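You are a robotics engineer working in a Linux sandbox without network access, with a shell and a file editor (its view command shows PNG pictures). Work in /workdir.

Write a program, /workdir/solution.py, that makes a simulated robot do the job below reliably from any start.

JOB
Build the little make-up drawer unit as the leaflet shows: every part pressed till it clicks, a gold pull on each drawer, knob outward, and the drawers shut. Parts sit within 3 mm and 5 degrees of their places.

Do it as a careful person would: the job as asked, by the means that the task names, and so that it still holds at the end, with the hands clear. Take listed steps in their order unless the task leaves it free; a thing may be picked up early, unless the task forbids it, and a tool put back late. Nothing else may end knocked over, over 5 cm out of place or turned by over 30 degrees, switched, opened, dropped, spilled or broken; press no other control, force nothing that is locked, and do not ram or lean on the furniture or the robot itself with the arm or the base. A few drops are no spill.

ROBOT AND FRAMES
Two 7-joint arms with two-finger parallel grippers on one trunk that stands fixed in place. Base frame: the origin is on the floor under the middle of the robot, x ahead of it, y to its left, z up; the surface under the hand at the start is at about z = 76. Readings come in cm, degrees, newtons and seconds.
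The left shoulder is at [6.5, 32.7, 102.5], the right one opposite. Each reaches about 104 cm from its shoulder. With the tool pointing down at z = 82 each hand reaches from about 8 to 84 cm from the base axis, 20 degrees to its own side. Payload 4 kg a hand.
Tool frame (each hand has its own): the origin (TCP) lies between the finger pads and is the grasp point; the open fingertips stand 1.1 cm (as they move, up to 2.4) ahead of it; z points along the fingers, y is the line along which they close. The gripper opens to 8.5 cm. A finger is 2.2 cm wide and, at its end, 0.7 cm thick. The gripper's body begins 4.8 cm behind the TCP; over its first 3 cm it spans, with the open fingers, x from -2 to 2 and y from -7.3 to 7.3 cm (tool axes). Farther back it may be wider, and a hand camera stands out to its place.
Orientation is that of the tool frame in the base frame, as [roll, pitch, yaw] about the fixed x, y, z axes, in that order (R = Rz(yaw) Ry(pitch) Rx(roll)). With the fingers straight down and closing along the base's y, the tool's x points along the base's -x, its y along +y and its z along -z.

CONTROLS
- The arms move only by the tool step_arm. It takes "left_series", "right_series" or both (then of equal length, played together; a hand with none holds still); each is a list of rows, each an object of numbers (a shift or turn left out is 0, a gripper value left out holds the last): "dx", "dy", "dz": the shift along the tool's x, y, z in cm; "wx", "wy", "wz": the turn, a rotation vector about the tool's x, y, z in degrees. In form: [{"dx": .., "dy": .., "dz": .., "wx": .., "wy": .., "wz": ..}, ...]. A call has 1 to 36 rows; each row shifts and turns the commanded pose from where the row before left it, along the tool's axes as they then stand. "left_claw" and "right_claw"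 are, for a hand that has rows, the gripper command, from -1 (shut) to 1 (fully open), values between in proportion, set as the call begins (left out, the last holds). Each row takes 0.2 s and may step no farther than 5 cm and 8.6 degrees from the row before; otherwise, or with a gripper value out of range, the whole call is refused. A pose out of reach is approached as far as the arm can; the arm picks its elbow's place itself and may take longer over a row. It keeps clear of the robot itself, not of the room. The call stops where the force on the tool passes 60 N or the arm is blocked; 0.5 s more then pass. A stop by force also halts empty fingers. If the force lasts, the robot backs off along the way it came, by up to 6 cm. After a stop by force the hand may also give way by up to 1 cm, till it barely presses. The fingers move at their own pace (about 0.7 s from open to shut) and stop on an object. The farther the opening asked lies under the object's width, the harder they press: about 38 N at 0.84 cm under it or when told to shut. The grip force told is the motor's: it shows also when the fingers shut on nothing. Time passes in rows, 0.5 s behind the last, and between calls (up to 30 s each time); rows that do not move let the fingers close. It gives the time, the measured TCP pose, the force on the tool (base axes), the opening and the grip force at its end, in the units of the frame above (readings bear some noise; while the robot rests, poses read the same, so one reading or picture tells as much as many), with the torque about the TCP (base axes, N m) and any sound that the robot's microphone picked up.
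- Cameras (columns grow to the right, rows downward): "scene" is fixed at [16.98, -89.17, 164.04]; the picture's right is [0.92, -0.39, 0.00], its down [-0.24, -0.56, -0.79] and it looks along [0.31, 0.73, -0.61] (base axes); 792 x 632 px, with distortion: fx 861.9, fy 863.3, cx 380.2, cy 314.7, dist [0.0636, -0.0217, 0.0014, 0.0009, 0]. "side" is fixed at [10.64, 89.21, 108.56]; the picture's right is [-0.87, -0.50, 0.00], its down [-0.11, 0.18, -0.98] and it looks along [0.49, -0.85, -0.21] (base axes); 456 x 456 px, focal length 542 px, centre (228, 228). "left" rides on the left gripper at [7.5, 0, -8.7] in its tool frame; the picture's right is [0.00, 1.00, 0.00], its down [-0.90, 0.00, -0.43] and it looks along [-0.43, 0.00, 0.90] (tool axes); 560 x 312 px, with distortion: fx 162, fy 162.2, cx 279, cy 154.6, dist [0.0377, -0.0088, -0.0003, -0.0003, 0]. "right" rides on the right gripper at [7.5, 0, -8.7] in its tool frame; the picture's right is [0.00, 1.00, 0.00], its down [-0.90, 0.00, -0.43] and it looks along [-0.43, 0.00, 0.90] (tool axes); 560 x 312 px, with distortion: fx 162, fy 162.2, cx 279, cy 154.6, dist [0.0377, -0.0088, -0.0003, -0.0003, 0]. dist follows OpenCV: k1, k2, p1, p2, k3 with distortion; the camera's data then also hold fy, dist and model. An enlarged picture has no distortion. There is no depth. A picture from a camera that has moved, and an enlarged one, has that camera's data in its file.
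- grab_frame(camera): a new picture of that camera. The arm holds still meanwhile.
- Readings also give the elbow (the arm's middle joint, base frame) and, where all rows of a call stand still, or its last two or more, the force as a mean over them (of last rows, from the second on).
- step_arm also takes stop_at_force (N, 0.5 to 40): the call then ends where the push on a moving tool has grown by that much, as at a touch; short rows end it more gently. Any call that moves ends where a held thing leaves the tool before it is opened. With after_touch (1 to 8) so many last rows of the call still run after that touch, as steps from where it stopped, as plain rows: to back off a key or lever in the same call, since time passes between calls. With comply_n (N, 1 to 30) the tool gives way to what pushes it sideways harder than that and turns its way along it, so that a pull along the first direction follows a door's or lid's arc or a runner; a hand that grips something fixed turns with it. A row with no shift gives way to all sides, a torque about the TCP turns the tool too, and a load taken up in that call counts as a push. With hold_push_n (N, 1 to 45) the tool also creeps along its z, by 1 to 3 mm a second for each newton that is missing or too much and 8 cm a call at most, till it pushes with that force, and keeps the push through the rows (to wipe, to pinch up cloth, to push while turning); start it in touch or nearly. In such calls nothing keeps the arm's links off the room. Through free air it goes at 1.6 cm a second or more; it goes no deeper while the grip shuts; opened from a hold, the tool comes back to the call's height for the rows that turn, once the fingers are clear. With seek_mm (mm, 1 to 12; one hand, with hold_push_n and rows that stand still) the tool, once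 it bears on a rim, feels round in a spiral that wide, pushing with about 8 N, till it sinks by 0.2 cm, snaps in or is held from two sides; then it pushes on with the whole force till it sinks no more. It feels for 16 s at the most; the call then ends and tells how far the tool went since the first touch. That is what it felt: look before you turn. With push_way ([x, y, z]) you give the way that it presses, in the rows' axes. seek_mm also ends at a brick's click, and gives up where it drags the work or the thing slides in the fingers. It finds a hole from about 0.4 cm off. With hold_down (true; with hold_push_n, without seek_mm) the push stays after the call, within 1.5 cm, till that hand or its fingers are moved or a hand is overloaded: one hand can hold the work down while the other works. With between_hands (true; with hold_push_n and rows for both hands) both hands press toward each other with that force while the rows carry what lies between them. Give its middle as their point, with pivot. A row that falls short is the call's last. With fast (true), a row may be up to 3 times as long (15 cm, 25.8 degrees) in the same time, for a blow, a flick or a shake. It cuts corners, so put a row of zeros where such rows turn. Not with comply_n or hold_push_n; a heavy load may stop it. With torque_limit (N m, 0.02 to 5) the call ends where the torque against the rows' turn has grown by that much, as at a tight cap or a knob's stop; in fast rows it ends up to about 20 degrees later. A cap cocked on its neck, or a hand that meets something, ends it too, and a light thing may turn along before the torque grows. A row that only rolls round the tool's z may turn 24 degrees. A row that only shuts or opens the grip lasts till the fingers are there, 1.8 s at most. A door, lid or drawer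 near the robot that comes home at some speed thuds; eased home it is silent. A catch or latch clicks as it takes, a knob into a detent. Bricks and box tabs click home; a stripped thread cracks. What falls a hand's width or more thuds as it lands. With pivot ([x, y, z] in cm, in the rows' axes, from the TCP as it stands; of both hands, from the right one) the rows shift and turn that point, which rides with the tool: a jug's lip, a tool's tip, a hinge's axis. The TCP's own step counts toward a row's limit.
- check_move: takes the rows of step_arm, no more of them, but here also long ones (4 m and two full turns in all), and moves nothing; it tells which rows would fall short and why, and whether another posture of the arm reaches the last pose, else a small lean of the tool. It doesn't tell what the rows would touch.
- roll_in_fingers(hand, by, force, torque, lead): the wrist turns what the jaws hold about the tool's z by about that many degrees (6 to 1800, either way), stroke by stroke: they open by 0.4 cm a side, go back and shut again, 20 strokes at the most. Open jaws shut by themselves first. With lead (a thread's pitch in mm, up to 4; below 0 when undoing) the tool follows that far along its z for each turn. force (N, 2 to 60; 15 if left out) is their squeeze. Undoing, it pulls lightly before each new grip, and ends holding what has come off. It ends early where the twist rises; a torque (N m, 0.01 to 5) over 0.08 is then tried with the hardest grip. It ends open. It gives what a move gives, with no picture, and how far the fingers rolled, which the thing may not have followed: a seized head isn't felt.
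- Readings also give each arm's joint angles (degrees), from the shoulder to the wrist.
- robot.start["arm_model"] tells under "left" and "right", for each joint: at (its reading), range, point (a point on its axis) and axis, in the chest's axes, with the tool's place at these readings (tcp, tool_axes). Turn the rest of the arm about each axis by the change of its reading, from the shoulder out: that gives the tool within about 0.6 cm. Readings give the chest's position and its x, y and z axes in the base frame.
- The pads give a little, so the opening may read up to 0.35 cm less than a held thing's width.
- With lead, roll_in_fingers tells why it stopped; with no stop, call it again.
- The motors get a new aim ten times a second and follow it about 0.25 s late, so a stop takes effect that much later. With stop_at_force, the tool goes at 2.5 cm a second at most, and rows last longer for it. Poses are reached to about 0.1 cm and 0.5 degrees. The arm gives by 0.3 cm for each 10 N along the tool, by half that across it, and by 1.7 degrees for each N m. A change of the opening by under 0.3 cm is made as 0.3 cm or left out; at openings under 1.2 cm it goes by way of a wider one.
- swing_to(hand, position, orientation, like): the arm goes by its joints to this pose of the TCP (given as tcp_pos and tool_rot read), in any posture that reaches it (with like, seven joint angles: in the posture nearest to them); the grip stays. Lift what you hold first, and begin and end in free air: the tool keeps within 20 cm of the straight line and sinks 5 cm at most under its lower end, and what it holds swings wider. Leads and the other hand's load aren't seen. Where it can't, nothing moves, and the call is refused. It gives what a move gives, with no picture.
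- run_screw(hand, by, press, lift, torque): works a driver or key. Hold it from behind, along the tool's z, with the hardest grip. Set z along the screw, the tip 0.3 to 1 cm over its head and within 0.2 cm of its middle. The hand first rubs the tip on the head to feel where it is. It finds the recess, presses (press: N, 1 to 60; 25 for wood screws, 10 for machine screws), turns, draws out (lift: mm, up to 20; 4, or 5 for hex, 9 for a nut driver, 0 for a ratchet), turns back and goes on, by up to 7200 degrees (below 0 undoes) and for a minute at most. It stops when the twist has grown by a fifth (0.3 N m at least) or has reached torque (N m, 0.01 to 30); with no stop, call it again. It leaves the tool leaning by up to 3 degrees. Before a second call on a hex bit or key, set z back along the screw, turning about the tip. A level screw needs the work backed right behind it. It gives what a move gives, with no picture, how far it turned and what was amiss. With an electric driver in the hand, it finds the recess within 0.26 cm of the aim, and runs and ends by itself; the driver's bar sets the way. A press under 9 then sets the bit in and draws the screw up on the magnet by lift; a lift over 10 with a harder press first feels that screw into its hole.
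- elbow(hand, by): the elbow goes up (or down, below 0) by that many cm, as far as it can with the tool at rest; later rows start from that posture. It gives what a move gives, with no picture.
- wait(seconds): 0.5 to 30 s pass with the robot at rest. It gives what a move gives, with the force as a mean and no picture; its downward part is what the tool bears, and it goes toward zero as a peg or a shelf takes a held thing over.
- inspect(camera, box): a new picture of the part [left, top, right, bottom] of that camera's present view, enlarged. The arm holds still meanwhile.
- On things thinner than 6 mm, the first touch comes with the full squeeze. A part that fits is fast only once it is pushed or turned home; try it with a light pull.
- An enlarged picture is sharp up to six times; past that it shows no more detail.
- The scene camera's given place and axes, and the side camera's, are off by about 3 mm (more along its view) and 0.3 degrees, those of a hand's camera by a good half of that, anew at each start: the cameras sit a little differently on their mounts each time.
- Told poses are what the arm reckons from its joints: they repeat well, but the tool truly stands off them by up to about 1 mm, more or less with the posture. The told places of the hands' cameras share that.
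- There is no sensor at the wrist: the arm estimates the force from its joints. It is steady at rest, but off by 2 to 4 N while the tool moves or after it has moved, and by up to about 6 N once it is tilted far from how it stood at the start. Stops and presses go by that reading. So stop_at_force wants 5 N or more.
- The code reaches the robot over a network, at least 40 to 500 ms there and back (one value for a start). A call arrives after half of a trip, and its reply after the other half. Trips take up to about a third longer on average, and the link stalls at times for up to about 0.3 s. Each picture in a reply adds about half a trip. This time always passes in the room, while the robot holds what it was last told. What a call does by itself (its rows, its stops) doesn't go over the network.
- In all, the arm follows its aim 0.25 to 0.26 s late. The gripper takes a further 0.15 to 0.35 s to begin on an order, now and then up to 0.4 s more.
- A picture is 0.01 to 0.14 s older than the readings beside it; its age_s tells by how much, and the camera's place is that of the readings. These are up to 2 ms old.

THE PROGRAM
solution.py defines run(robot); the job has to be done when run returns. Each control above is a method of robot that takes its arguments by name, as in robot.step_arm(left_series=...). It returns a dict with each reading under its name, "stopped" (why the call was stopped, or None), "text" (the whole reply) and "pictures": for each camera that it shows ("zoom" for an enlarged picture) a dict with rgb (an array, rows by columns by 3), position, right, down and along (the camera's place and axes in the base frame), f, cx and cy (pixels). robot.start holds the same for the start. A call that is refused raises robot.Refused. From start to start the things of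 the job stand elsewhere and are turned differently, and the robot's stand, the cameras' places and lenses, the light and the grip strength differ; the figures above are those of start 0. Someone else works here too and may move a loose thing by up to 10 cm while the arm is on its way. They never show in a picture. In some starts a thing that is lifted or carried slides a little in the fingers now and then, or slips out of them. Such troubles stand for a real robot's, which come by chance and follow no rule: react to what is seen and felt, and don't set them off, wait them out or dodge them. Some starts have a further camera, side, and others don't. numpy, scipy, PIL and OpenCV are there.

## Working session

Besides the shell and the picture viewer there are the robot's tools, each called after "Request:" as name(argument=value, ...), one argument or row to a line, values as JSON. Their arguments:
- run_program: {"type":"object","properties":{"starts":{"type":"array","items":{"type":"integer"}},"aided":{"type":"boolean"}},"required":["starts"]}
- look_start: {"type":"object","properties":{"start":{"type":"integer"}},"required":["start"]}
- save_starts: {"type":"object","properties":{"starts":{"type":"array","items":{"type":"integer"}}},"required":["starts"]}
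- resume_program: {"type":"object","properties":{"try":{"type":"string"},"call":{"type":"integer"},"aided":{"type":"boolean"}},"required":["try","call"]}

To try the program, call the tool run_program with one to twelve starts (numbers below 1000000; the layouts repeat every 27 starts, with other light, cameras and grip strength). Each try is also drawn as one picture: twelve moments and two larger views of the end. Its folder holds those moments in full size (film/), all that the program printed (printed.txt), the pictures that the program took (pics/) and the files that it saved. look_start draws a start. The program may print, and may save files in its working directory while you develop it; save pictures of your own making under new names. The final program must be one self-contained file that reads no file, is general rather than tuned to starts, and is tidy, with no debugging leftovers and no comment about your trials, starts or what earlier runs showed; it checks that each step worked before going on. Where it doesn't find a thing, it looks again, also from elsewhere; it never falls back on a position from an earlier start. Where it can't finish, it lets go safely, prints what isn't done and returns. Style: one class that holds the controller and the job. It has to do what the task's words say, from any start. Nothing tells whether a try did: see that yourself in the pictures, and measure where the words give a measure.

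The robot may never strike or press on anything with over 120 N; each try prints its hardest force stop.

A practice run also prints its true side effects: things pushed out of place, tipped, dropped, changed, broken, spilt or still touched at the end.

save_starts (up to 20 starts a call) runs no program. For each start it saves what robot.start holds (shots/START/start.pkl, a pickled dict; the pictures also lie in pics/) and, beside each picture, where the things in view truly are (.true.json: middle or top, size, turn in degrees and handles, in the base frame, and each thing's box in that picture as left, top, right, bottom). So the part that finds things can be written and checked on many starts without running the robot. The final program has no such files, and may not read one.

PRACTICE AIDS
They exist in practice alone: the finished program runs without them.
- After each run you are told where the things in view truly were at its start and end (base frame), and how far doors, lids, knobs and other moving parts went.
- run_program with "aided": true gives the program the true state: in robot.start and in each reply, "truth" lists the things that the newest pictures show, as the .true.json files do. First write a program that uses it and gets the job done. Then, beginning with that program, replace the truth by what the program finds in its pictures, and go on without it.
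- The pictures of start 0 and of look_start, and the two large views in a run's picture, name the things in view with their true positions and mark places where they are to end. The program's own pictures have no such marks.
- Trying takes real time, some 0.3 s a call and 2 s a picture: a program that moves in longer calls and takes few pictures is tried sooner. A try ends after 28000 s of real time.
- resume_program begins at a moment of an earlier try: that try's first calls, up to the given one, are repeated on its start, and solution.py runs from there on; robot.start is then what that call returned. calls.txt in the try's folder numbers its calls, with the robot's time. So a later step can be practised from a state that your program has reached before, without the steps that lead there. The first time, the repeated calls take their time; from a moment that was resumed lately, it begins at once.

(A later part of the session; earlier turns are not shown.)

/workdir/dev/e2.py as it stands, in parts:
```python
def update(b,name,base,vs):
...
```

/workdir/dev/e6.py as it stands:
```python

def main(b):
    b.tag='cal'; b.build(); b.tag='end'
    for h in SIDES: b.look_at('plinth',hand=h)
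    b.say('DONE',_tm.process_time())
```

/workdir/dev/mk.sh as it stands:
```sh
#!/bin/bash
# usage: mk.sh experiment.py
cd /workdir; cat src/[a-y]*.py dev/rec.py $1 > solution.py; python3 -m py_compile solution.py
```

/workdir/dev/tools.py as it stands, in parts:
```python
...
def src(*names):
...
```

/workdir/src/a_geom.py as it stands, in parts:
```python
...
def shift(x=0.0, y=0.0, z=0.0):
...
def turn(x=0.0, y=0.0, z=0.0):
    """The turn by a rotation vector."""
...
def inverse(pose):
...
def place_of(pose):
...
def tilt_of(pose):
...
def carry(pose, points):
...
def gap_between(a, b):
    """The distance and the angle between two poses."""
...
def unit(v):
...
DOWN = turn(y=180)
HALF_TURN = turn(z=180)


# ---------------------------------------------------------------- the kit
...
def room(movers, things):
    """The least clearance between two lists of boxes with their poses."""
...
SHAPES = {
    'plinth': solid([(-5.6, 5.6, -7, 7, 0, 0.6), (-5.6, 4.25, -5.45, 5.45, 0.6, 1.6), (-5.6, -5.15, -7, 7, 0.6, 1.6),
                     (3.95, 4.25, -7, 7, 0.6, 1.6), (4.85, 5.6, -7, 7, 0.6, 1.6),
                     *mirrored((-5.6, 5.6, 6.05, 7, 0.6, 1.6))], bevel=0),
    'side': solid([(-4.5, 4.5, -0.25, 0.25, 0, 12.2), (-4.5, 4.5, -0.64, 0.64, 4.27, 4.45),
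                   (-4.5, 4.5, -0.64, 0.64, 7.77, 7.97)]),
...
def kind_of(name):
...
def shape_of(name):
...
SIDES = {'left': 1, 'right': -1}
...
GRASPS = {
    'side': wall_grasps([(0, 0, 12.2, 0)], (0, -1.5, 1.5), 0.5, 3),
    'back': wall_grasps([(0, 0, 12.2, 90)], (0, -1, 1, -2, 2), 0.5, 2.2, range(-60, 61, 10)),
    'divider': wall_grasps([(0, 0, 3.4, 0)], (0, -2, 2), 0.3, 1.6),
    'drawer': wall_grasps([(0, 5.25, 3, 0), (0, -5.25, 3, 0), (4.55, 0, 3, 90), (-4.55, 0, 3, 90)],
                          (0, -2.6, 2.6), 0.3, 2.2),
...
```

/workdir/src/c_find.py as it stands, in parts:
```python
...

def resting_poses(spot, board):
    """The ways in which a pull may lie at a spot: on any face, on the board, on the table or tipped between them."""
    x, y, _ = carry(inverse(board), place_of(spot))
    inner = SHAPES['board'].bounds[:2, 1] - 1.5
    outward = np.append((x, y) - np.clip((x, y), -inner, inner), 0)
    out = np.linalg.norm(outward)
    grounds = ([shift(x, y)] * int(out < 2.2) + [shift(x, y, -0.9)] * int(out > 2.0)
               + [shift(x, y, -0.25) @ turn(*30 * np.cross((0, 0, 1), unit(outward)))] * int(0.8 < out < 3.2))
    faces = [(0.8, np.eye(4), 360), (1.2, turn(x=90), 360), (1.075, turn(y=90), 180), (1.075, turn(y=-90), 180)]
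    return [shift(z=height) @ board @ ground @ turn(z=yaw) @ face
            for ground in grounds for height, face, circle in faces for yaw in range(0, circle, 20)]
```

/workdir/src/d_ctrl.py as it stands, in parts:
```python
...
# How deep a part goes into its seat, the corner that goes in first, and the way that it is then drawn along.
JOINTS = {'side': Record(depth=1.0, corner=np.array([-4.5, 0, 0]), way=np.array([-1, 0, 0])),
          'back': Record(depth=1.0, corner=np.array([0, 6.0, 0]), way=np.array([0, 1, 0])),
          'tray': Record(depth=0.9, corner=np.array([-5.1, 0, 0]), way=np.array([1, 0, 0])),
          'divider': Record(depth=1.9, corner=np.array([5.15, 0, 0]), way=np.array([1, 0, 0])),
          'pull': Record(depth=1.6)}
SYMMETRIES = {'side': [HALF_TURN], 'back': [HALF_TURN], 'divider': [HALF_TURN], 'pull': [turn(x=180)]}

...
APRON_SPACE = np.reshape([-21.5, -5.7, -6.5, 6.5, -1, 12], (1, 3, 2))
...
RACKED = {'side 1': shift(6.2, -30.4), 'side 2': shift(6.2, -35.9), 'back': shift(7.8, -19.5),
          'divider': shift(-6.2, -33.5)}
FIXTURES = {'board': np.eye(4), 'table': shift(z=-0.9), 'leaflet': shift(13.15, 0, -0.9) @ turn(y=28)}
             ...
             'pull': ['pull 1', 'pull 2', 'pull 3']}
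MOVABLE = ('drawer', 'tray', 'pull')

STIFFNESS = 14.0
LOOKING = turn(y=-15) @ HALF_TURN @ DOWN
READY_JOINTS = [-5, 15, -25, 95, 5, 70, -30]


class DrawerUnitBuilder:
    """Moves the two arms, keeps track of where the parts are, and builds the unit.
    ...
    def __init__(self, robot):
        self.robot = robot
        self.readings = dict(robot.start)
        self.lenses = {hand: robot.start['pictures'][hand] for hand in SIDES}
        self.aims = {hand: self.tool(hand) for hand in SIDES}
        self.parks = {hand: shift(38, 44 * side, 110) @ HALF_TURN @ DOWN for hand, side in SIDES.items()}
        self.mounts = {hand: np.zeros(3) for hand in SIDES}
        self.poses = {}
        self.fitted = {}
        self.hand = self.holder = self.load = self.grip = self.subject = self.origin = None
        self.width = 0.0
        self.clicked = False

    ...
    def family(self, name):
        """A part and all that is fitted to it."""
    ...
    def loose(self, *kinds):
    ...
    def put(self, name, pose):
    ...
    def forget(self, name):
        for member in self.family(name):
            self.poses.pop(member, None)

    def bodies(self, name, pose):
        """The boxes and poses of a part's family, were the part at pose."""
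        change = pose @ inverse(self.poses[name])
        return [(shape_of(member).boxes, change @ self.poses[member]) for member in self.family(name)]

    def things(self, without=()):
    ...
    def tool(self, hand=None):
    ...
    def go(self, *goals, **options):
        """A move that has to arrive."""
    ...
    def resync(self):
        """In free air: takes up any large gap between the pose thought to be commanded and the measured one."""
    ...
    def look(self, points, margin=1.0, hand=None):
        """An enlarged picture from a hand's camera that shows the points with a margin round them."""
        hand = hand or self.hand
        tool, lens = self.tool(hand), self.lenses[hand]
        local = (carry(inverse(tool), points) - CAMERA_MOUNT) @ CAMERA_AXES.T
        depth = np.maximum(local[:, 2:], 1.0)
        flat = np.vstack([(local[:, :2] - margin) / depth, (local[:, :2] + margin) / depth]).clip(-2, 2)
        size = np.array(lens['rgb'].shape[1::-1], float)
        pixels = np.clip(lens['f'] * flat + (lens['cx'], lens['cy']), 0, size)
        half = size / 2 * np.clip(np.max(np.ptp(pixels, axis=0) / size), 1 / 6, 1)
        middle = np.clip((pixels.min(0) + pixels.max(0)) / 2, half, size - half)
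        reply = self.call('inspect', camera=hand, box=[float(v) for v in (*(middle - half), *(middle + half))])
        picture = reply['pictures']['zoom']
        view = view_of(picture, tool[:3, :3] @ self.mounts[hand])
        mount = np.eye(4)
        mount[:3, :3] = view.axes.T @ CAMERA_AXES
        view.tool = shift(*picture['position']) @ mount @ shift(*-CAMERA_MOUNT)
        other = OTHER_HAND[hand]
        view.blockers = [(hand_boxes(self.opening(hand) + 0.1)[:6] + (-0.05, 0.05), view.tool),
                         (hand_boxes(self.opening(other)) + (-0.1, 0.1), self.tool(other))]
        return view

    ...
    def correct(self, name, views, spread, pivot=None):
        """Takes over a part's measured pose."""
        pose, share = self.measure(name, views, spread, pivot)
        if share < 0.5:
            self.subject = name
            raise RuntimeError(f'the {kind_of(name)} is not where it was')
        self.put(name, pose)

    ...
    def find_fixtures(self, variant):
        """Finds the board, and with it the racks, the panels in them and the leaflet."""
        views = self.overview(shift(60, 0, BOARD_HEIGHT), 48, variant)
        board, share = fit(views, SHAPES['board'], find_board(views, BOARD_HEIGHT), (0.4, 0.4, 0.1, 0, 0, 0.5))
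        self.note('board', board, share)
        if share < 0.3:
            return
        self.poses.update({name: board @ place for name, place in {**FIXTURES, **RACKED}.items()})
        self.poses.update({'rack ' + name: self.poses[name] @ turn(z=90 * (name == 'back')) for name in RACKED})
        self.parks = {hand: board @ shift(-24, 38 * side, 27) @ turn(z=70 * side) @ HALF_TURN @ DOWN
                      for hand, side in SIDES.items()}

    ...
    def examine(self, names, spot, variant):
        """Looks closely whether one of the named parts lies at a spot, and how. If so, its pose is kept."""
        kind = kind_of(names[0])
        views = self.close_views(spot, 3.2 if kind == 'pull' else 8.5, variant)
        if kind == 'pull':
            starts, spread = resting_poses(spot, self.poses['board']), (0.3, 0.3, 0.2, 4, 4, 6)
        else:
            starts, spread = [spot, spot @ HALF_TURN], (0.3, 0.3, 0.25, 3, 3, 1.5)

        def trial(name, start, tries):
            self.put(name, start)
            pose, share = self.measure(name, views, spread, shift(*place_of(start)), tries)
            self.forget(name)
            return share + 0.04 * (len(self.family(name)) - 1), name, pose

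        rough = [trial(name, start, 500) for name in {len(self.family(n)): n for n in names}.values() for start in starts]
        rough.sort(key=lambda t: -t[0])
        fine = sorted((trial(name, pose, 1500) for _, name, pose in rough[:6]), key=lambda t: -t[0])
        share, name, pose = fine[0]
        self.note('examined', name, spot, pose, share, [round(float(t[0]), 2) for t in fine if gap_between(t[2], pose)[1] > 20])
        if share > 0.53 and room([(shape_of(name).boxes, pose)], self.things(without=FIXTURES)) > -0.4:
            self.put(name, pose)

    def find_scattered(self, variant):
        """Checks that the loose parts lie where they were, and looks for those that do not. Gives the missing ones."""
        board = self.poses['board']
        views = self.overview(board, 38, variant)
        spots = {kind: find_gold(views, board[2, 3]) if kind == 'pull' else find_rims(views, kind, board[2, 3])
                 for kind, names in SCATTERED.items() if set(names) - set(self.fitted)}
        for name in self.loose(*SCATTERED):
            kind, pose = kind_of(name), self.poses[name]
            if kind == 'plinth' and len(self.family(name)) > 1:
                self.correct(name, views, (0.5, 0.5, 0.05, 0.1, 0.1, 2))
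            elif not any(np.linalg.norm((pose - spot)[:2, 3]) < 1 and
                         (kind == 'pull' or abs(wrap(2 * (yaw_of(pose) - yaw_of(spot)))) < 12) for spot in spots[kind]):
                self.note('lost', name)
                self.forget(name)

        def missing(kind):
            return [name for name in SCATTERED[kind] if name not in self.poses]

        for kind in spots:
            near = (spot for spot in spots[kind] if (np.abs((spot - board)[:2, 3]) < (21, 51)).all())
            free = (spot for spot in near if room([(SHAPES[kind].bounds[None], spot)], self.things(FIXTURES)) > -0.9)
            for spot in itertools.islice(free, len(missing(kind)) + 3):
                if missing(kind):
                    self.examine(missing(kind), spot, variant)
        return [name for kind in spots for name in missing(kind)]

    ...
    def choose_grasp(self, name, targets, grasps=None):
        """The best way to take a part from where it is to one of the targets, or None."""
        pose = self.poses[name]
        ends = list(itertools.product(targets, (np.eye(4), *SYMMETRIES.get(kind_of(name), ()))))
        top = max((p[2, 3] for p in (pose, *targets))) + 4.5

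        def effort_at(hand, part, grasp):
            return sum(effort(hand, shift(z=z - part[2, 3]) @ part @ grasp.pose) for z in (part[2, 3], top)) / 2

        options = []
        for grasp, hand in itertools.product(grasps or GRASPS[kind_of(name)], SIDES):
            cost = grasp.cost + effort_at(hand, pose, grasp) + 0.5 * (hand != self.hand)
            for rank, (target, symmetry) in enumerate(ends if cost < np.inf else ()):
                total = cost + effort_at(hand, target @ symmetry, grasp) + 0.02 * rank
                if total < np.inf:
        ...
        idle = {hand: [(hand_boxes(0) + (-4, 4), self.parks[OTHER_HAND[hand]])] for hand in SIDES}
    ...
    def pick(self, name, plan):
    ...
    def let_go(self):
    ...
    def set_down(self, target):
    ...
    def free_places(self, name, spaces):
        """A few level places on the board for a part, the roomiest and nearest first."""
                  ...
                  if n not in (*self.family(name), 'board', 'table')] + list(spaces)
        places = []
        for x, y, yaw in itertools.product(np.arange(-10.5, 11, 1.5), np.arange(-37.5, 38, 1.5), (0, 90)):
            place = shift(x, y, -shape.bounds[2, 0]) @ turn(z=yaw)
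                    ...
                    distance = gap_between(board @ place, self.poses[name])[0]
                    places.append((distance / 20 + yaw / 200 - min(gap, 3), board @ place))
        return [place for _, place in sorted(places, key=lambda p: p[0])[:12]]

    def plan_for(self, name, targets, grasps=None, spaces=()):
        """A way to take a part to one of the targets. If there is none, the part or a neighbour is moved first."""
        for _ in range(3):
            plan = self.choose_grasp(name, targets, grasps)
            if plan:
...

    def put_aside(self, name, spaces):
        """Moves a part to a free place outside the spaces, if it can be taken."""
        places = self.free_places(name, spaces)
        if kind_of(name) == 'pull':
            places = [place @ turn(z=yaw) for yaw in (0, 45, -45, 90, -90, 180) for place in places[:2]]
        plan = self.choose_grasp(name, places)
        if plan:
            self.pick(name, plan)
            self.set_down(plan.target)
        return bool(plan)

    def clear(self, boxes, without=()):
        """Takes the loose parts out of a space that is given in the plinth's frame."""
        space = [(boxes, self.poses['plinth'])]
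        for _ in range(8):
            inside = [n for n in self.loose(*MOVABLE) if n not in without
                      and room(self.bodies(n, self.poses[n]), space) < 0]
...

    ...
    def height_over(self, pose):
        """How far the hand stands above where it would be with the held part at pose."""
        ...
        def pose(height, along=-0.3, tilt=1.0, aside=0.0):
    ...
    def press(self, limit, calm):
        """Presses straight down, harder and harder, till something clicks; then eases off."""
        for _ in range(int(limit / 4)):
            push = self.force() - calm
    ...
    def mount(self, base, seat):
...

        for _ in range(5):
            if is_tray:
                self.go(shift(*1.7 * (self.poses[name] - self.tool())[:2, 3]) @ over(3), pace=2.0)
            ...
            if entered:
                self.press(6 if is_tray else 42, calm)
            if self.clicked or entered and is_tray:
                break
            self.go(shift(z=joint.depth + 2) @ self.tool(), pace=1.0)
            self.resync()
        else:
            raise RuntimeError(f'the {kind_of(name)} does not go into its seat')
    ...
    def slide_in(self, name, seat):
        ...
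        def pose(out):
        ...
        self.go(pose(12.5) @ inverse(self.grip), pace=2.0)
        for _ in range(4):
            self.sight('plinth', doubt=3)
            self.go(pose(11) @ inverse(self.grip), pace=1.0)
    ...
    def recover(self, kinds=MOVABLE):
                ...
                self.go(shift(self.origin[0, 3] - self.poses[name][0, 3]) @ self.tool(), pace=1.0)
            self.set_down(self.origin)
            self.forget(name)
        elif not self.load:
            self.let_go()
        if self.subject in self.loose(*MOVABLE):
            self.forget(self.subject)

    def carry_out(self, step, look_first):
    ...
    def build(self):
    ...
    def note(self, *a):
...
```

View /workdir/view/a.png

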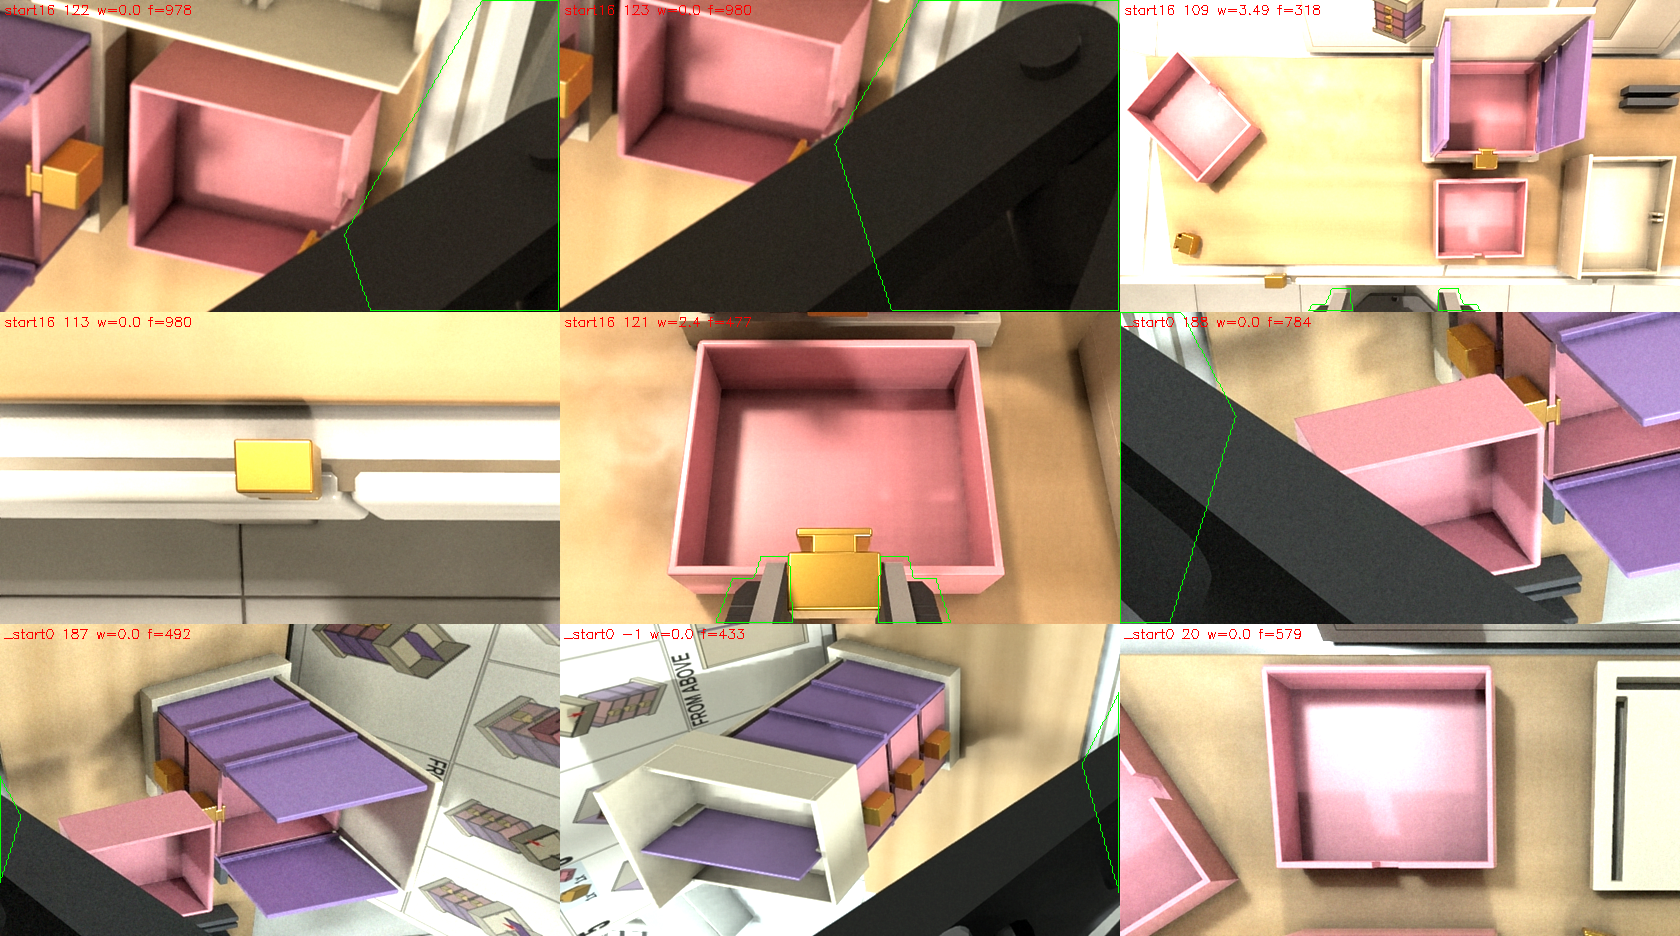

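```bash
cd /workdir && cp -r src dev/src_old2 && python3 - <<'EOF'
import re
def sub(f,a,b,n=1):
    s=open(f).read(); assert s.count(a)>=1,(f,a); 
    if n==1: assert s.count(a)==1,(f,a,s.count(a))
    open(f,'w').write(s.replace(a,b))
D='src/d_ctrl.py'; C='src/c_find.py'
sub(D,"[:6] + (-0.05, 0.05)","[:7] + (-0.05, 0.05)")
sub(D,"""board @ shift(-24, 38 * side, 27) @ turn(z=70 * side) @ HALF_TURN @ DOWN
                      for hand, side in SIDES.items()}""","""board @ shift(-24, 38 * side, 29) @ turn(x=-20 * side) @ turn(z=70 * side - 180) @ DOWN
                      for hand, side in SIDES.items()}""")
sub(D,", 'divider': [HALF_TURN], 'pull': [turn(x=180)]}",", 'divider': [HALF_TURN]}")
sub(D,"        self.poses = {}\n","        self.poses = {}\n        self.former = {}\n")
sub(D,"""        for member in self.family(name):
            self.poses.pop(member, None)
""","""        for member in self.family(name):
            self.poses.pop(member, None)

    def doubt(self, name):
        \"\"\"Has a part looked for anew.\"\"\"
        self.former[name] = self.poses[name]
        self.forget(name)
""")
sub(D,"""        if share < 0.5:
            self.subject = name""","""        if share < 0.42:
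            self.subject = name""")
sub(C,'''def resting_poses(spot, board):
    """The ways in which a pull may lie at a spot: on any face, on the board, on the table or tipped between them."""
    x, y, _ = carry(inverse(board), place_of(spot))
    inner = SHAPES['board'].bounds[:2, 1] - 1.5
    outward = np.append((x, y) - np.clip((x, y), -inner, inner), 0)
''','''def way_out(spot, board):
    """The way from the board's inner part to a spot, in the board's frame."""
    place, inner = carry(inverse(board), place_of(spot))[:2], SHAPES['board'].bounds[:2, 1] - 1.5
    return np.append(place - np.clip(place, -inner, inner), 0)


def resting_poses(spot, board):
    """The ways in which a pull may lie at a spot: on any face, on the board, on the table or tipped between them."""
    (x, y, _), outward = carry(inverse(board), place_of(spot)), way_out(spot, board)
''')
sub(D,"""        if share > 0.53 and room([(shape_of(name).boxes, pose)], self.things(without=FIXTURES)) > -0.4:
            self.put(name, pose)
""","""        if share > 0.53 and room([(shape_of(name).boxes, pose)], self.things(without=FIXTURES)) > -0.4:
            self.put(name, self.likelier_way_up(names, pose) if kind == 'pull' else pose)

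    def likelier_way_up(self, names, pose):
        \"\"\"A pull looks the same upside down. Its top is taken to be where it was, or else up or off the board.\"\"\"
        top = 0.3 * (unit(way_out(pose, self.poses['board'])) + (0, 0, 1))
        known = [name for name in names if name in self.former]
        if known:
            top += self.former.pop(min(known, key=lambda n: gap_between(self.former[n], pose)[0]))[:3, 2]
        return pose if pose[:3, 2] @ top > 0 else pose @ OVER
""")
sub(D,"""                self.note('lost', name)
                self.forget(name)""","""                self.note('lost', name)
                self.doubt(name)""")
sub('src/a_geom.py',"HALF_TURN = turn(z=180)\n","HALF_TURN = turn(z=180)\nOVER = turn(x=180)\n")
sub(D,"itertools.product(grasps or GRASPS[kind_of(name)], SIDES):","itertools.product(grasps or GRASPS[kind_of(name)], [self.holder] if self.load else SIDES):")
sub(D,'''        """Moves a part to a free place outside the spaces, if it can be taken."""
        places = self.free_places(name, spaces)
        if kind_of(name) == 'pull':
            places = [place @ turn(z=yaw) for yaw in (0, 45, -45, 90, -90, 180) for place in places[:2]]
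        plan = self.choose_grasp(name, places)
        if plan:
            self.pick(name, plan)
            self.set_down(plan.target)
        return bool(plan)
''','''        """Moves a part to a free place outside the spaces, if it can. An upturned pull is stood on end there."""
        places = self.free_places(name, spaces)
        if kind_of(name) == 'pull':
            stances = [np.eye(4)]
            if tilt_of(self.poses[name]) > 135:
                stances = [shift(z=0.275) @ turn(y=-90), shift(z=0.275) @ turn(y=90), OVER][:3 if self.load else 2]
            places = [place @ turn(z=yaw) @ stance for stance in stances for yaw in range(0, 360, 45) for place in places[:2]]
        held = self.load and [Record(pose=inverse(self.grip), width=self.width, cost=0.0)]
        plan = self.choose_grasp(name, places, held)
        if plan:
            if not held:
                self.pick(name, plan)
            self.set_down(plan.target)
        return bool(plan)
''')
sub(D,"""        for _ in range(3):
            plan = self.choose_grasp(name, targets, grasps)""","""        for _ in range(4):
            plan = self.choose_grasp(name, targets, grasps)""")
sub(D,"'side': Record(depth=1.0,","'side': Record(force=42, depth=1.0,")
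sub(D,"'back': Record(depth=1.0,","'back': Record(force=42, depth=1.0,")
sub(D,"'tray': Record(depth=0.9,","'tray': Record(force=6, depth=0.9,")
sub(D,"'divider': Record(depth=1.9,","'divider': Record(force=35, depth=1.9,")
sub(D,"'pull': Record(depth=1.6)","'pull': Record(force=17, depth=1.6)")
sub(D,"for _ in range(int(limit / 4)):","for _ in range(3 + limit // 4):")
sub(D,"""                self.press(6 if is_tray else 42, calm)
            if self.clicked or entered and is_tray:
                break
            self.go(shift(z=joint.depth + 2) @ self.tool(), pace=1.0)
            self.resync()
""","""                self.press(joint.force, calm)
            if self.clicked or entered and is_tray:
                break
            seated = self.height_over(self.poses[base] @ seat) < 0.4
            self.go(shift(z=joint.depth + 2) @ self.tool(), pace=1.0)
            self.resync()
            if seated and kind_of(name) == 'pull':
                self.grip, self.origin, self.poses[name] = (p @ OVER for p in (self.grip, self.origin, self.poses[name]))
                raise RuntimeError('a pull does not click that way up')
""")
sub(D,"""            self.set_down(self.origin)
            self.forget(name)
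        elif not self.load:
            self.let_go()
        if self.subject in self.loose(*MOVABLE):
            self.forget(self.subject)
""","""            spaces = [(APRON_SPACE, self.poses['plinth'])] * (kind_of(name) != 'drawer')
            if kind_of(name) not in MOVABLE or not self.put_aside(name, spaces):
                self.set_down(self.origin)
            self.doubt(name)
        elif not self.load:
            self.let_go()
        if self.subject in self.loose(*MOVABLE):
            self.doubt(self.subject)
""")
EOF
cat dev/mock.py dev/e4.py
```

```text
"""kinematic mock with blank pictures: python3 mock.py START"""
import sys,os,pickle,runpy,time,numpy as np
sys.path.insert(0,'/workdir/dev')
from tools import things,src
from scipy.spatial.transform import Rotation as Ro
g=src('a'); globals().update({k:v for k,v in g.items() if not k.startswith('__')})
class Robot:
    class Refused(Exception): pass
    def __init__(s,n):
        s.start=pickle.load(open(f'/workdir/shots/{n}/start.pkl','rb')); s.truth=things(n)
        if not any('plinth' in t['name'] for t in s.truth):
            b=[t for t in s.truth if 'back panel' in t['name']][0]['centre']
            s.truth.append(dict(name='cream plinth',centre=[b[0]-1.7,b[1]+19.5,77.7],yaw=-90,tilt=0))
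        s.start['truth']=s.truth; s.t=0; s.P={}; s.w={}; s.tw={}
        for h in SIDES:
            s.P[h]=shift(*s.start[h+'_tcp_pos']); s.P[h][:3,:3]=Ro.from_euler('xyz',s.start[h+'_tool_rot'],degrees=True).as_matrix(); s.w[h]=8.5; s.tw[h]=posture(h,s.P[h])[2]
    def reply(s,**k):
        r=dict(time=round(s.t,1),text='',stopped=None,pictures={},truth=s.truth)
        for h in SIDES:
            r.update({h+'_tcp_pos':s.P[h][:3,3].round(2).tolist(),h+'_tool_rot':Ro.from_matrix(s.P[h][:3,:3]).as_euler('xyz',degrees=True).round(1).tolist(),h+'_width':s.w[h],h+'_ft_force':[0,0,0],h+'_joint angles':[-5,15,-25,95,5,70,-SIDES[h]*s.tw[h]]})
        r.update(k); return r
    def step_arm(s,**k):
        for h in SIDES:
            rows=k.get(h+'_series')
            if not rows: continue
            assert len(rows)<=36
            if h+'_claw' in k:
                w=(k[h+'_claw']+1)*4.25; f=sys._getframe(); s.w[h]=w
                while f and f.f_code.co_name!='pick': f=f.f_back
                if f and w<.01: s.w[h]=f.f_locals['plan'].grasp.width
            for r in rows:
                d=[r[a] for a in('dx','dy','dz')]; w=[r[a] for a in('wx','wy','wz')]
                assert np.linalg.norm(d)<=5 and np.linalg.norm(w)<=8.6,(d,w)
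                s.P[h]=s.P[h]@shift(*d)@turn(*w); s.t+=.2
                st,bend,tw=posture(h,s.P[h]); s.tw[h]+=wrap(tw-s.tw[h])
                if st>73.3 or abs(s.tw[h])>165 or bend>118 or bend<12:
                    if s.t>getattr(s,'last',-99)+20: print('posture!',h,round(s.t),np.round([st,bend,s.tw[h]]))
                    s.last=s.t
        s.t+=.5; return s.reply(text='heard: snap')
    def swing_to(s,hand,position,orientation,like):
        s.P[hand]=shift(*position); s.P[hand][:3,:3]=Ro.from_euler('xyz',orientation,degrees=True).as_matrix(); s.tw[hand]=posture(hand,s.P[hand])[2]; return s.reply()
    def inspect(s,camera,box):
        P=s.P[camera]; A=CAMERA_AXES@P[:3,:3].T; k=560/(box[2]-box[0])
        return s.reply(pictures={'zoom':dict(rgb=np.zeros((312,560,3),np.uint8),position=carry(P,CAMERA_MOUNT),right=A[0],down=A[1],along=A[2],f=162*k,cx=(279-box[0])*k,cy=(154.6-box[1])*k)})
os.makedirs('/tmp/mock',exist_ok=True); os.chdir('/tmp/mock')
for n in sys.argv[1:]:
    r=Robot(int(n)); t=time.time(); G={}; exec(compile(open('/workdir/solution.py').read(),'solution.py','exec'),G); G['fit']=lambda v,s,p,*a,**k:(p,1.0); r.G=G; G['run'](r); print('start',n,'done',r.t,round(time.time()-t,1))
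    os.system("grep -h -A22 -E 'Traceback' log.txt | tail -8; grep PLAN log.txt | awk '{printf \"%s%s:%s \",$2,$3,$4}'; echo")

def main(b):
    aided_survey(b)
    for n,seat in zip(sorted(b.loose('side'),key=lambda n:-b.poses[n][1,3]),SIDE_SEATS):
        b.tag=n; b.fit_part(n,'plinth',seat)
    b.tag='back'; b.clear(BACK_SPACE); b.fit_part('back','plinth',BACK_SEAT)
    for i,seat in enumerate(DRAWER_SEATS):
        b.tag='drawer%d'%i; b.fit_drawer(seat)
    b.tag='tray'; b.fit_part('tray','plinth',TRAY_SEAT)
    if not b.clicked: b.press_tray()
    b.tag='divider'; b.fit_part('divider','tray',DIVIDER_SEAT)
    b.park(); b.tag='end'
    for h in SIDES: b.look_at('plinth',hand=h)
    b.say('DONE')
```

```bash
cd /workdir && cat > dev/m1.py <<'EOF'

import os
def stub_survey(b):
    if 'board' not in b.poses:
        T=b.truth; bd=[t for t in T if 'kit board' in t['name']][0]['centre']; board=shift(bd[0],bd[1],76.9)
        b.poses.update({name: board @ place for name, place in {**FIXTURES, **RACKED}.items()})
        b.poses.update({'rack ' + name: b.poses[name] @ turn(z=90 * (name == 'back')) for name in RACKED})
        b.parks = {hand: board @ shift(-24, 38 * side, 29) @ turn(x=-20 * side) @ turn(z=70 * side - 180) @ DOWN for hand, side in SIDES.items()}
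        cnt={}
        for t in T:
            k={'pink drawer':'drawer','gold drawer pull':'pull','cream top tray':'tray','cream plinth':'plinth'}.get(t['name'])
            if not k: continue
            cnt[k]=cnt.get(k,0)+1; n=k if k in('tray','plinth') else f'{k} {cnt[k]}'
            x,y,z=t['centre']; p=shift(x,y,76.9+0.8*(k=='pull'))@turn(z=t['yaw']+90)
            if k=='pull' and t['tilt']>5:
                ax=np.cross((0,0,1),unit(way_out(p,board))); p=shift(x,y,z)@turn(*t['tilt']*ax)@turn(z=t['yaw']+90)
            elif k=='pull' and os.environ.get('FLIP'): p=p@OVER
            b.poses[n]=p
    for n in list(b.former): b.put(n,b.former.pop(n))
def main(b):
    b.survey=lambda: stub_survey(b)
    b.build()
EOF
bash dev/mk.sh dev/m1.py && cd dev && time python3 mock.py 0 12 16 && FLIP=1 python3 mock.py 0 21 9; grep -c SETBACK /tmp/mock/log.txt
```

```text
side1:right side2:right backright:3.72 pull2:right drawer1:left pull2:right drawer1:right drawer2:left pull3:left drawer2:right drawer3:left pull1:left drawer3:right trayright:0.63 dividerright:2.36 
side1:right side2:right backright:3.72 drawer1:right pull2:right drawer1:right drawer2:left pull3:left drawer2:right drawer3:left pull1:left drawer3:right trayright:0.77 dividerright:2.36 
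side1:right side2:right backright:2.03 trayright:0.16 drawer1:right pull3:left drawer1:left drawer2:left pull1:left drawer2:left drawer3:left pull2:right pull2:left drawer3:left trayright:0.78 dividerright:1.56 
start 0 done 438.7999999999879 11.6
start 12 done 399.4999999999897 7.6
posture! right 313 [50. 11. 66.]
start 16 done 450.39999999998736 12.6
side1:right side2:right backright:3.72 pull2:right drawer3:left pull3:left pull1:left drawer1:left pull3:right drawer1:right drawer2:left drawer3:left drawer3:left drawer3:left drawer3:left drawer3:left drawer3:left drawer3:left drawer3:left drawer3:left drawer3:left drawer3:left drawer3:left drawer3:left drawer3:left drawer3:left drawer3:left drawer3:left drawer3:left drawer3:left drawer3:left 
side1:right side2:right backright:8.38 pull3:left drawer1:left drawer2:left drawer2:left drawer2:left drawer2:left drawer2:left drawer2:left drawer2:left drawer2:left drawer2:left drawer2:left drawer2:left drawer2:left drawer2:left drawer2:left drawer2:left drawer2:left drawer2:left drawer2:left drawer2:left drawer2:left drawer2:left drawer2:left 
side1:right side2:right backright:8.32 pull3:left drawer2:left pull3:right drawer2:right drawer1:right pull2:left pull2:left drawer1:left drawer3:left pull1:left pull1:left drawer3:left trayright:1.01 dividerright:1.88 
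posture! right 126 [  39.   11. -116.]
Stopped: the pull cannot be taken. Not done: middle drawer, top drawer, top tray, divider, shutting the drawers
start 0 done 576.2999999999952 159.5
posture! left 109 [ 34.  10. 161.]
Stopped: the pull cannot be taken. Not done: bottom drawer, middle drawer, top drawer, top tray, divider, shutting the drawers
start 21 done 474.7999999999868 88.9
start 9 done 476.2999999999862 18.6
0
real	0m32.677s
user	0m31.319s
sys	0m0.919s
```

```bash
cd /workdir && cat > dev/ed.py <<'EOF'
def sub(f,a,b):
    f={'D':'/workdir/src/d_ctrl.py','C':'/workdir/src/c_find.py','A':'/workdir/src/a_geom.py','B':'/workdir/src/b_vision.py'}.get(f,f)
    s=open(f).read(); assert s.count(a)==1,(f,a,s.count(a))
    open(f,'w').write(s.replace(a,b))
def between(f,a,b,new):
    """replace from the start of a up to (not including) b"""
    f={'D':'/workdir/src/d_ctrl.py','C':'/workdir/src/c_find.py','A':'/workdir/src/a_geom.py','B':'/workdir/src/b_vision.py'}.get(f,f)
    s=open(f).read(); assert s.count(a)==1,(f,a,s.count(a)); i=s.index(a); j=s.index(b,i+1)
    open(f,'w').write(s[:i]+new+s[j:])
EOF
cd dev && python3 - <<'EOF'
from ed import *
between('D','    def put_aside(self','    def clear(self','''    def put_aside(self, name, spaces):
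        """Moves a part to a free place outside the spaces, if it can. A pull is righted as far as one grasp allows."""
        places = self.free_places(name, spaces)
        choices = [places]
        if kind_of(name) == 'pull':
            choices = [[place @ turn(z=yaw) @ stance for yaw in yaws for place in places[:2]]
                       for stance, yaws in PULL_STANCES if abs(tilt_of(stance) - tilt_of(self.poses[name]) + 45) < 90]
        held = self.load and [Record(pose=inverse(self.grip), width=self.width, cost=0.0)]
        plan = next(filter(None, (self.choose_grasp(name, targets, held) for targets in choices)), None)
        if plan:
            if not held:
                self.pick(name, plan)
            self.set_down(plan.target)
        return bool(plan)

''')
sub('D',"MOVABLE = ('drawer', 'tray', 'pull')\n","""MOVABLE = ('drawer', 'tray', 'pull')

# How a pull can be set down, the most useful way first, and at which headings.
ALL_ROUND = range(0, 360, 45)
PULL_STANCES = [(np.eye(4), ALL_ROUND), (shift(z=0.275) @ turn(y=90), ALL_ROUND), (shift(z=0.4) @ turn(x=90), ALL_ROUND),
                (shift(z=0.4) @ turn(x=-90), ALL_ROUND), (shift(z=0.275) @ turn(y=-90), ALL_ROUND), (OVER, (0, 20, -20))]
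""")
sub('D',"        for _ in range(4):\n            plan = self.choose_grasp(name, targets, grasps)","        for _ in range(5):\n            plan = self.choose_grasp(name, targets, grasps)")
EOF
cd .. && bash dev/mk.sh dev/m1.py && cd dev && time FLIP=1 python3 mock.py 0 21 3 5
```

```text
side1:right side2:right backright:3.72 pull2:right drawer1:left pull2:left pull2:left pull2:left pull2:left pull2:left pull2:left pull2:left pull2:left pull2:left pull2:left pull2:left pull2:left pull2:left pull2:left pull2:left pull2:left pull2:left pull2:left pull2:left pull2:left pull2:left pull2:left pull2:left pull2:left pull2:left 
side1:right side2:right backright:8.38 pull3:right drawer1:right pull3:right pull3:left pull3:left drawer1:left drawer2:left pull1:left pull1:right drawer2:right drawer3:left pull2:left pull2:left pull2:left pull2:left pull2:left pull2:left pull2:left pull2:left pull2:left pull2:left pull2:left pull2:left pull2:left pull2:left pull2:left pull2:left pull2:left pull2:left pull2:left pull2:left pull2:left pull2:left pull2:left pull2:left pull2:left 
side1:right side2:right backright:8.32 pull3:right drawer2:left pull3:left drawer2:left drawer1:left pull2:left pull2:left pull2:left pull2:left pull2:left pull2:left pull2:left pull2:left pull2:left pull2:left pull2:left pull2:left pull2:left pull2:left pull2:left pull2:left pull2:left pull2:left pull2:left pull2:left pull2:left pull2:left pull2:left pull2:left pull2:left 
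side1:right side2:right backright:7.86 drawer1:right pull3:left drawer1:left drawer2:left pull2:left pull2:left pull2:left pull2:left pull2:left pull2:left pull2:left pull2:left pull2:left pull2:left pull2:left pull2:left pull2:left pull2:left pull2:left pull2:left pull2:left pull2:left pull2:left pull2:left pull2:left pull2:left pull2:left pull2:left pull2:left 
Stopped: the pull cannot be taken. Not done: bottom drawer, middle drawer, top drawer, top tray, divider, shutting the drawers
start 0 done 507.5999999999855 78.0
posture! left 209 [42. 11. 80.]
posture! left 379 [ 39.  12. -87.]
Stopped: the pull cannot be taken. Not done: top drawer, top tray, divider, shutting the drawers
start 21 done 737.0000000000206 86.1
posture! left 240 [  50.    8. -135.]
Stopped: the pull cannot be taken. Not done: middle drawer, top drawer, top tray, divider, shutting the drawers
start 3 done 592.5999999999981 70.5
Stopped: the pull cannot be taken. Not done: middle drawer, top drawer, top tray, divider, shutting the drawers
start 5 done 566.7999999999943 66.1
real	5m1.213s
user	4m58.918s
sys	0m1.047s
```

```bash
cd /workdir/dev && cat > t6.py <<'EOF'
from tools import *
g=src('a','b','c','d'); globals().update({k:v for k,v in g.items() if not k.startswith('__')})
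np.set_printoptions(precision=2,suppress=True)
b=DrawerUnitBuilder.__new__(DrawerUnitBuilder); b.hand='left'; b.load=b.holder=None; b.fitted={}
board=shift(61.5,0,76.9); b.poses={n:board@p for n,p in FIXTURES.items()}
b.parks = {hand: board @ shift(-24, 38 * side, 29) @ turn(x=-20 * side) @ turn(z=70 * side - 180) @ DOWN for hand, side in SIDES.items()}
names=['up','plate','side+','side-','knob','over']
place=board@shift(-4,22,0.8)
for i,(st,_) in enumerate(PULL_STANCES):
  for yaw in (0,90,180):
    b.poses['pull 1']=place@turn(z=yaw)@st; out=[]
    for j,(s2,yaws) in enumerate(PULL_STANCES):
        if not (j==0 and i<5 or i==5 and 0<j<5): continue
        p=b.choose_grasp('pull 1',[place@turn(z=y)@s2 for y in yaws])
        out.append((names[j],p and (round(p.cost,1),p.grasp.width,p.hand[0])))
    print(names[i],yaw,out)
EOF
python3 t6.py
```

```text
up 0 [('up', (np.float64(0.0), 2.15, 'l'))]
up 90 [('up', (np.float64(0.0), 2.15, 'l'))]
up 180 [('up', (np.float64(0.1), 2.15, 'l'))]
plate 0 [('up', None)]
plate 90 [('up', (np.float64(4.0), 2.4, 'l'))]
plate 180 [('up', (np.float64(4.0), 2.4, 'r'))]
side+ 0 [('up', (np.float64(3.6), 2.15, 'r'))]
side+ 90 [('up', None)]
side+ 180 [('up', (np.float64(3.6), 2.15, 'l'))]
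side- 0 [('up', (np.float64(3.6), 2.15, 'l'))]
side- 90 [('up', (np.float64(3.7), 2.15, 'r'))]
side- 180 [('up', (np.float64(3.7), 2.15, 'r'))]
knob 0 [('up', (np.float64(9.3), 2.4, 'r'))]
knob 90 [('up', (np.float64(9.1), 2.4, 'l'))]
knob 180 [('up', None)]
over 0 [('plate', (np.float64(4.0), 2.4, 'r')), ('side+', (np.float64(3.6), 2.15, 'l')), ('side-', (np.float64(3.6), 2.15, 'l')), ('knob', None)]
over 90 [('plate', (np.float64(4.1), 2.4, 'l')), ('side+', (np.float64(5.3), 2.15, 'l')), ('side-', (np.float64(3.6), 2.15, 'r')), ('knob', (np.float64(9.1), 2.4, 'l'))]
over 180 [('plate', (np.float64(6.2), 2.4, 'l')), ('side+', (np.float64(3.6), 2.15, 'l')), ('side-', (np.float64(3.6), 2.15, 'l')), ('knob', (np.float64(9.3), 2.4, 'r'))]
```

```bash
cd /workdir/dev && python3 - <<'EOF'
from ed import *
between('D','# How a pull can be set down','STIFFNESS =','''# How a pull can be set down, the most useful way first.
PULL_STANCES = [np.eye(4), shift(z=0.275) @ turn(y=90), shift(z=0.4) @ turn(x=90), shift(z=0.4) @ turn(x=-90), OVER]

''')
between('D','''        """Moves a part to a free place outside the spaces, if it can. A pull''','        held = self.load and','''        """Moves a part to a free place outside the spaces, if it can.

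        A pull is righted as far as one grasp allows; its top must not point away from the robot for the next grasp."""
        places = self.free_places(name, spaces)
        choices = [places]
        if kind_of(name) == 'pull':
            places = [place @ turn(z=yaw) for yaw in range(0, 360, 45) for place in places[:2]]
            choices = [[place @ stance for place in places if (place @ stance)[0, 2] < 0.1]
                       for stance in PULL_STANCES if -135 < tilt_of(stance) - tilt_of(self.poses[name]) < 45]
''')
EOF
cd .. && bash dev/mk.sh dev/m1.py && cd dev && time FLIP=1 python3 mock.py 0 21 3 5; cd .. && bash dev/mk.sh dev/e6.py
```

```text
side1:right side2:right backright:3.72 pull2:right drawer1:left pull2:right pull2:right pull2:right pull2:right pull2:right pull2:right pull2:right pull2:right pull2:right pull2:right pull2:right pull2:right pull2:right pull2:right pull2:right pull2:right pull2:right pull2:right pull2:right pull2:right pull2:right pull2:right pull2:right pull2:right pull2:right 
side1:right side2:right backright:8.38 pull3:right drawer1:right pull3:right pull3:right pull3:right pull3:right pull3:right pull3:right pull3:right pull3:right pull3:right pull3:right pull3:right pull3:right pull3:right pull3:right pull3:right pull3:right pull3:right pull3:right pull3:right pull3:right pull3:right pull3:right pull3:right pull3:right pull3:right 
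side1:right side2:right backright:8.32 pull3:right drawer2:left pull3:left drawer2:left drawer1:left pull2:left pull2:left pull2:left drawer1:left drawer3:left pull1:left pull1:left drawer3:left trayright:2.34 dividerright:1.88 
side1:right side2:right backright:7.86 drawer1:right pull3:left drawer1:left drawer2:left pull2:left pull2:left pull2:left drawer2:left drawer3:left pull1:left pull1:left drawer3:left trayright:5.1 dividerright:2.54 
Stopped: the pull cannot be taken. Not done: bottom drawer, middle drawer, top drawer, top tray, divider, shutting the drawers
start 0 done 550.6999999999914 92.0
Stopped: the pull cannot be taken. Not done: bottom drawer, middle drawer, top drawer, top tray, divider, shutting the drawers
start 21 done 536.699999999989 87.6
posture! left 240 [ 50.   8. -27.]
posture! left 348 [ 39.  11. -15.]
start 3 done 502.1999999999849 18.5
posture! left 252 [  44.   12. -110.]
start 5 done 480.59999999998587 16.4
real	3m35.053s
user	3m31.935s
sys	0m1.202s
```

```bash
cd /workdir/dev && python3 - <<'EOF'
from ed import *
sub('D',"places.append((distance / 20 + yaw / 200 - min(gap, 3), board @ place))","places.append((distance / 20 + yaw / 200 - min(gap, enough), board @ place))")
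sub('D',"        places = []\n","        places, enough = [], 9 if kind_of(name) == 'pull' else 3\n")
EOF
cd .. && bash dev/mk.sh dev/m1.py && cd dev && time FLIP=1 python3 mock.py 0 21 ; grep -E "PLAN pull" /tmp/mock/log.txt | head -5; cd .. && bash dev/mk.sh dev/e6.py
```

```text
side1:right side2:right backright:3.72 pull2:right drawer1:left pull2:right pull2:right pull2:left pull2:left drawer1:right drawer2:left pull3:left pull3:right drawer2:right drawer3:left pull1:left pull1:left pull1:left drawer3:right trayright:0.63 dividerright:2.36 
side1:right side2:right backright:8.38 pull3:left drawer1:left pull3:right drawer1:right drawer2:left pull1:left pull1:right drawer2:right drawer3:left pull2:left pull2:left pull2:left drawer3:left trayleft:0.72 dividerright:3.28 
posture! left 457 [  47.   42. -165.]
start 0 done 575.9999999999948 32.0
start 21 done 509.09999999998456 18.4
PLAN pull 3 left 3.93 0.9 [ -0.    -1.22  -2.1  -23.51 -23.51 -87.75]
PLAN pull 3 right 2.96 0.9 [  -0.     -1.51    1.51 -100.84 -100.84  -41.77]
PLAN pull 1 left 4.33 0.9 [  -2.06   -0.     -2.09  -46.59    0.   -173.87]
PLAN pull 1 right 2.57 0.9 [ -2.14   0.     1.29   0.   135.     0.  ]
PLAN pull 2 left 0.82 0.9 [ -0.    -0.55  -2.06 -11.77  11.77  89.44]
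real	0m51.033s
user	0m50.158s
sys	0m0.547s
```

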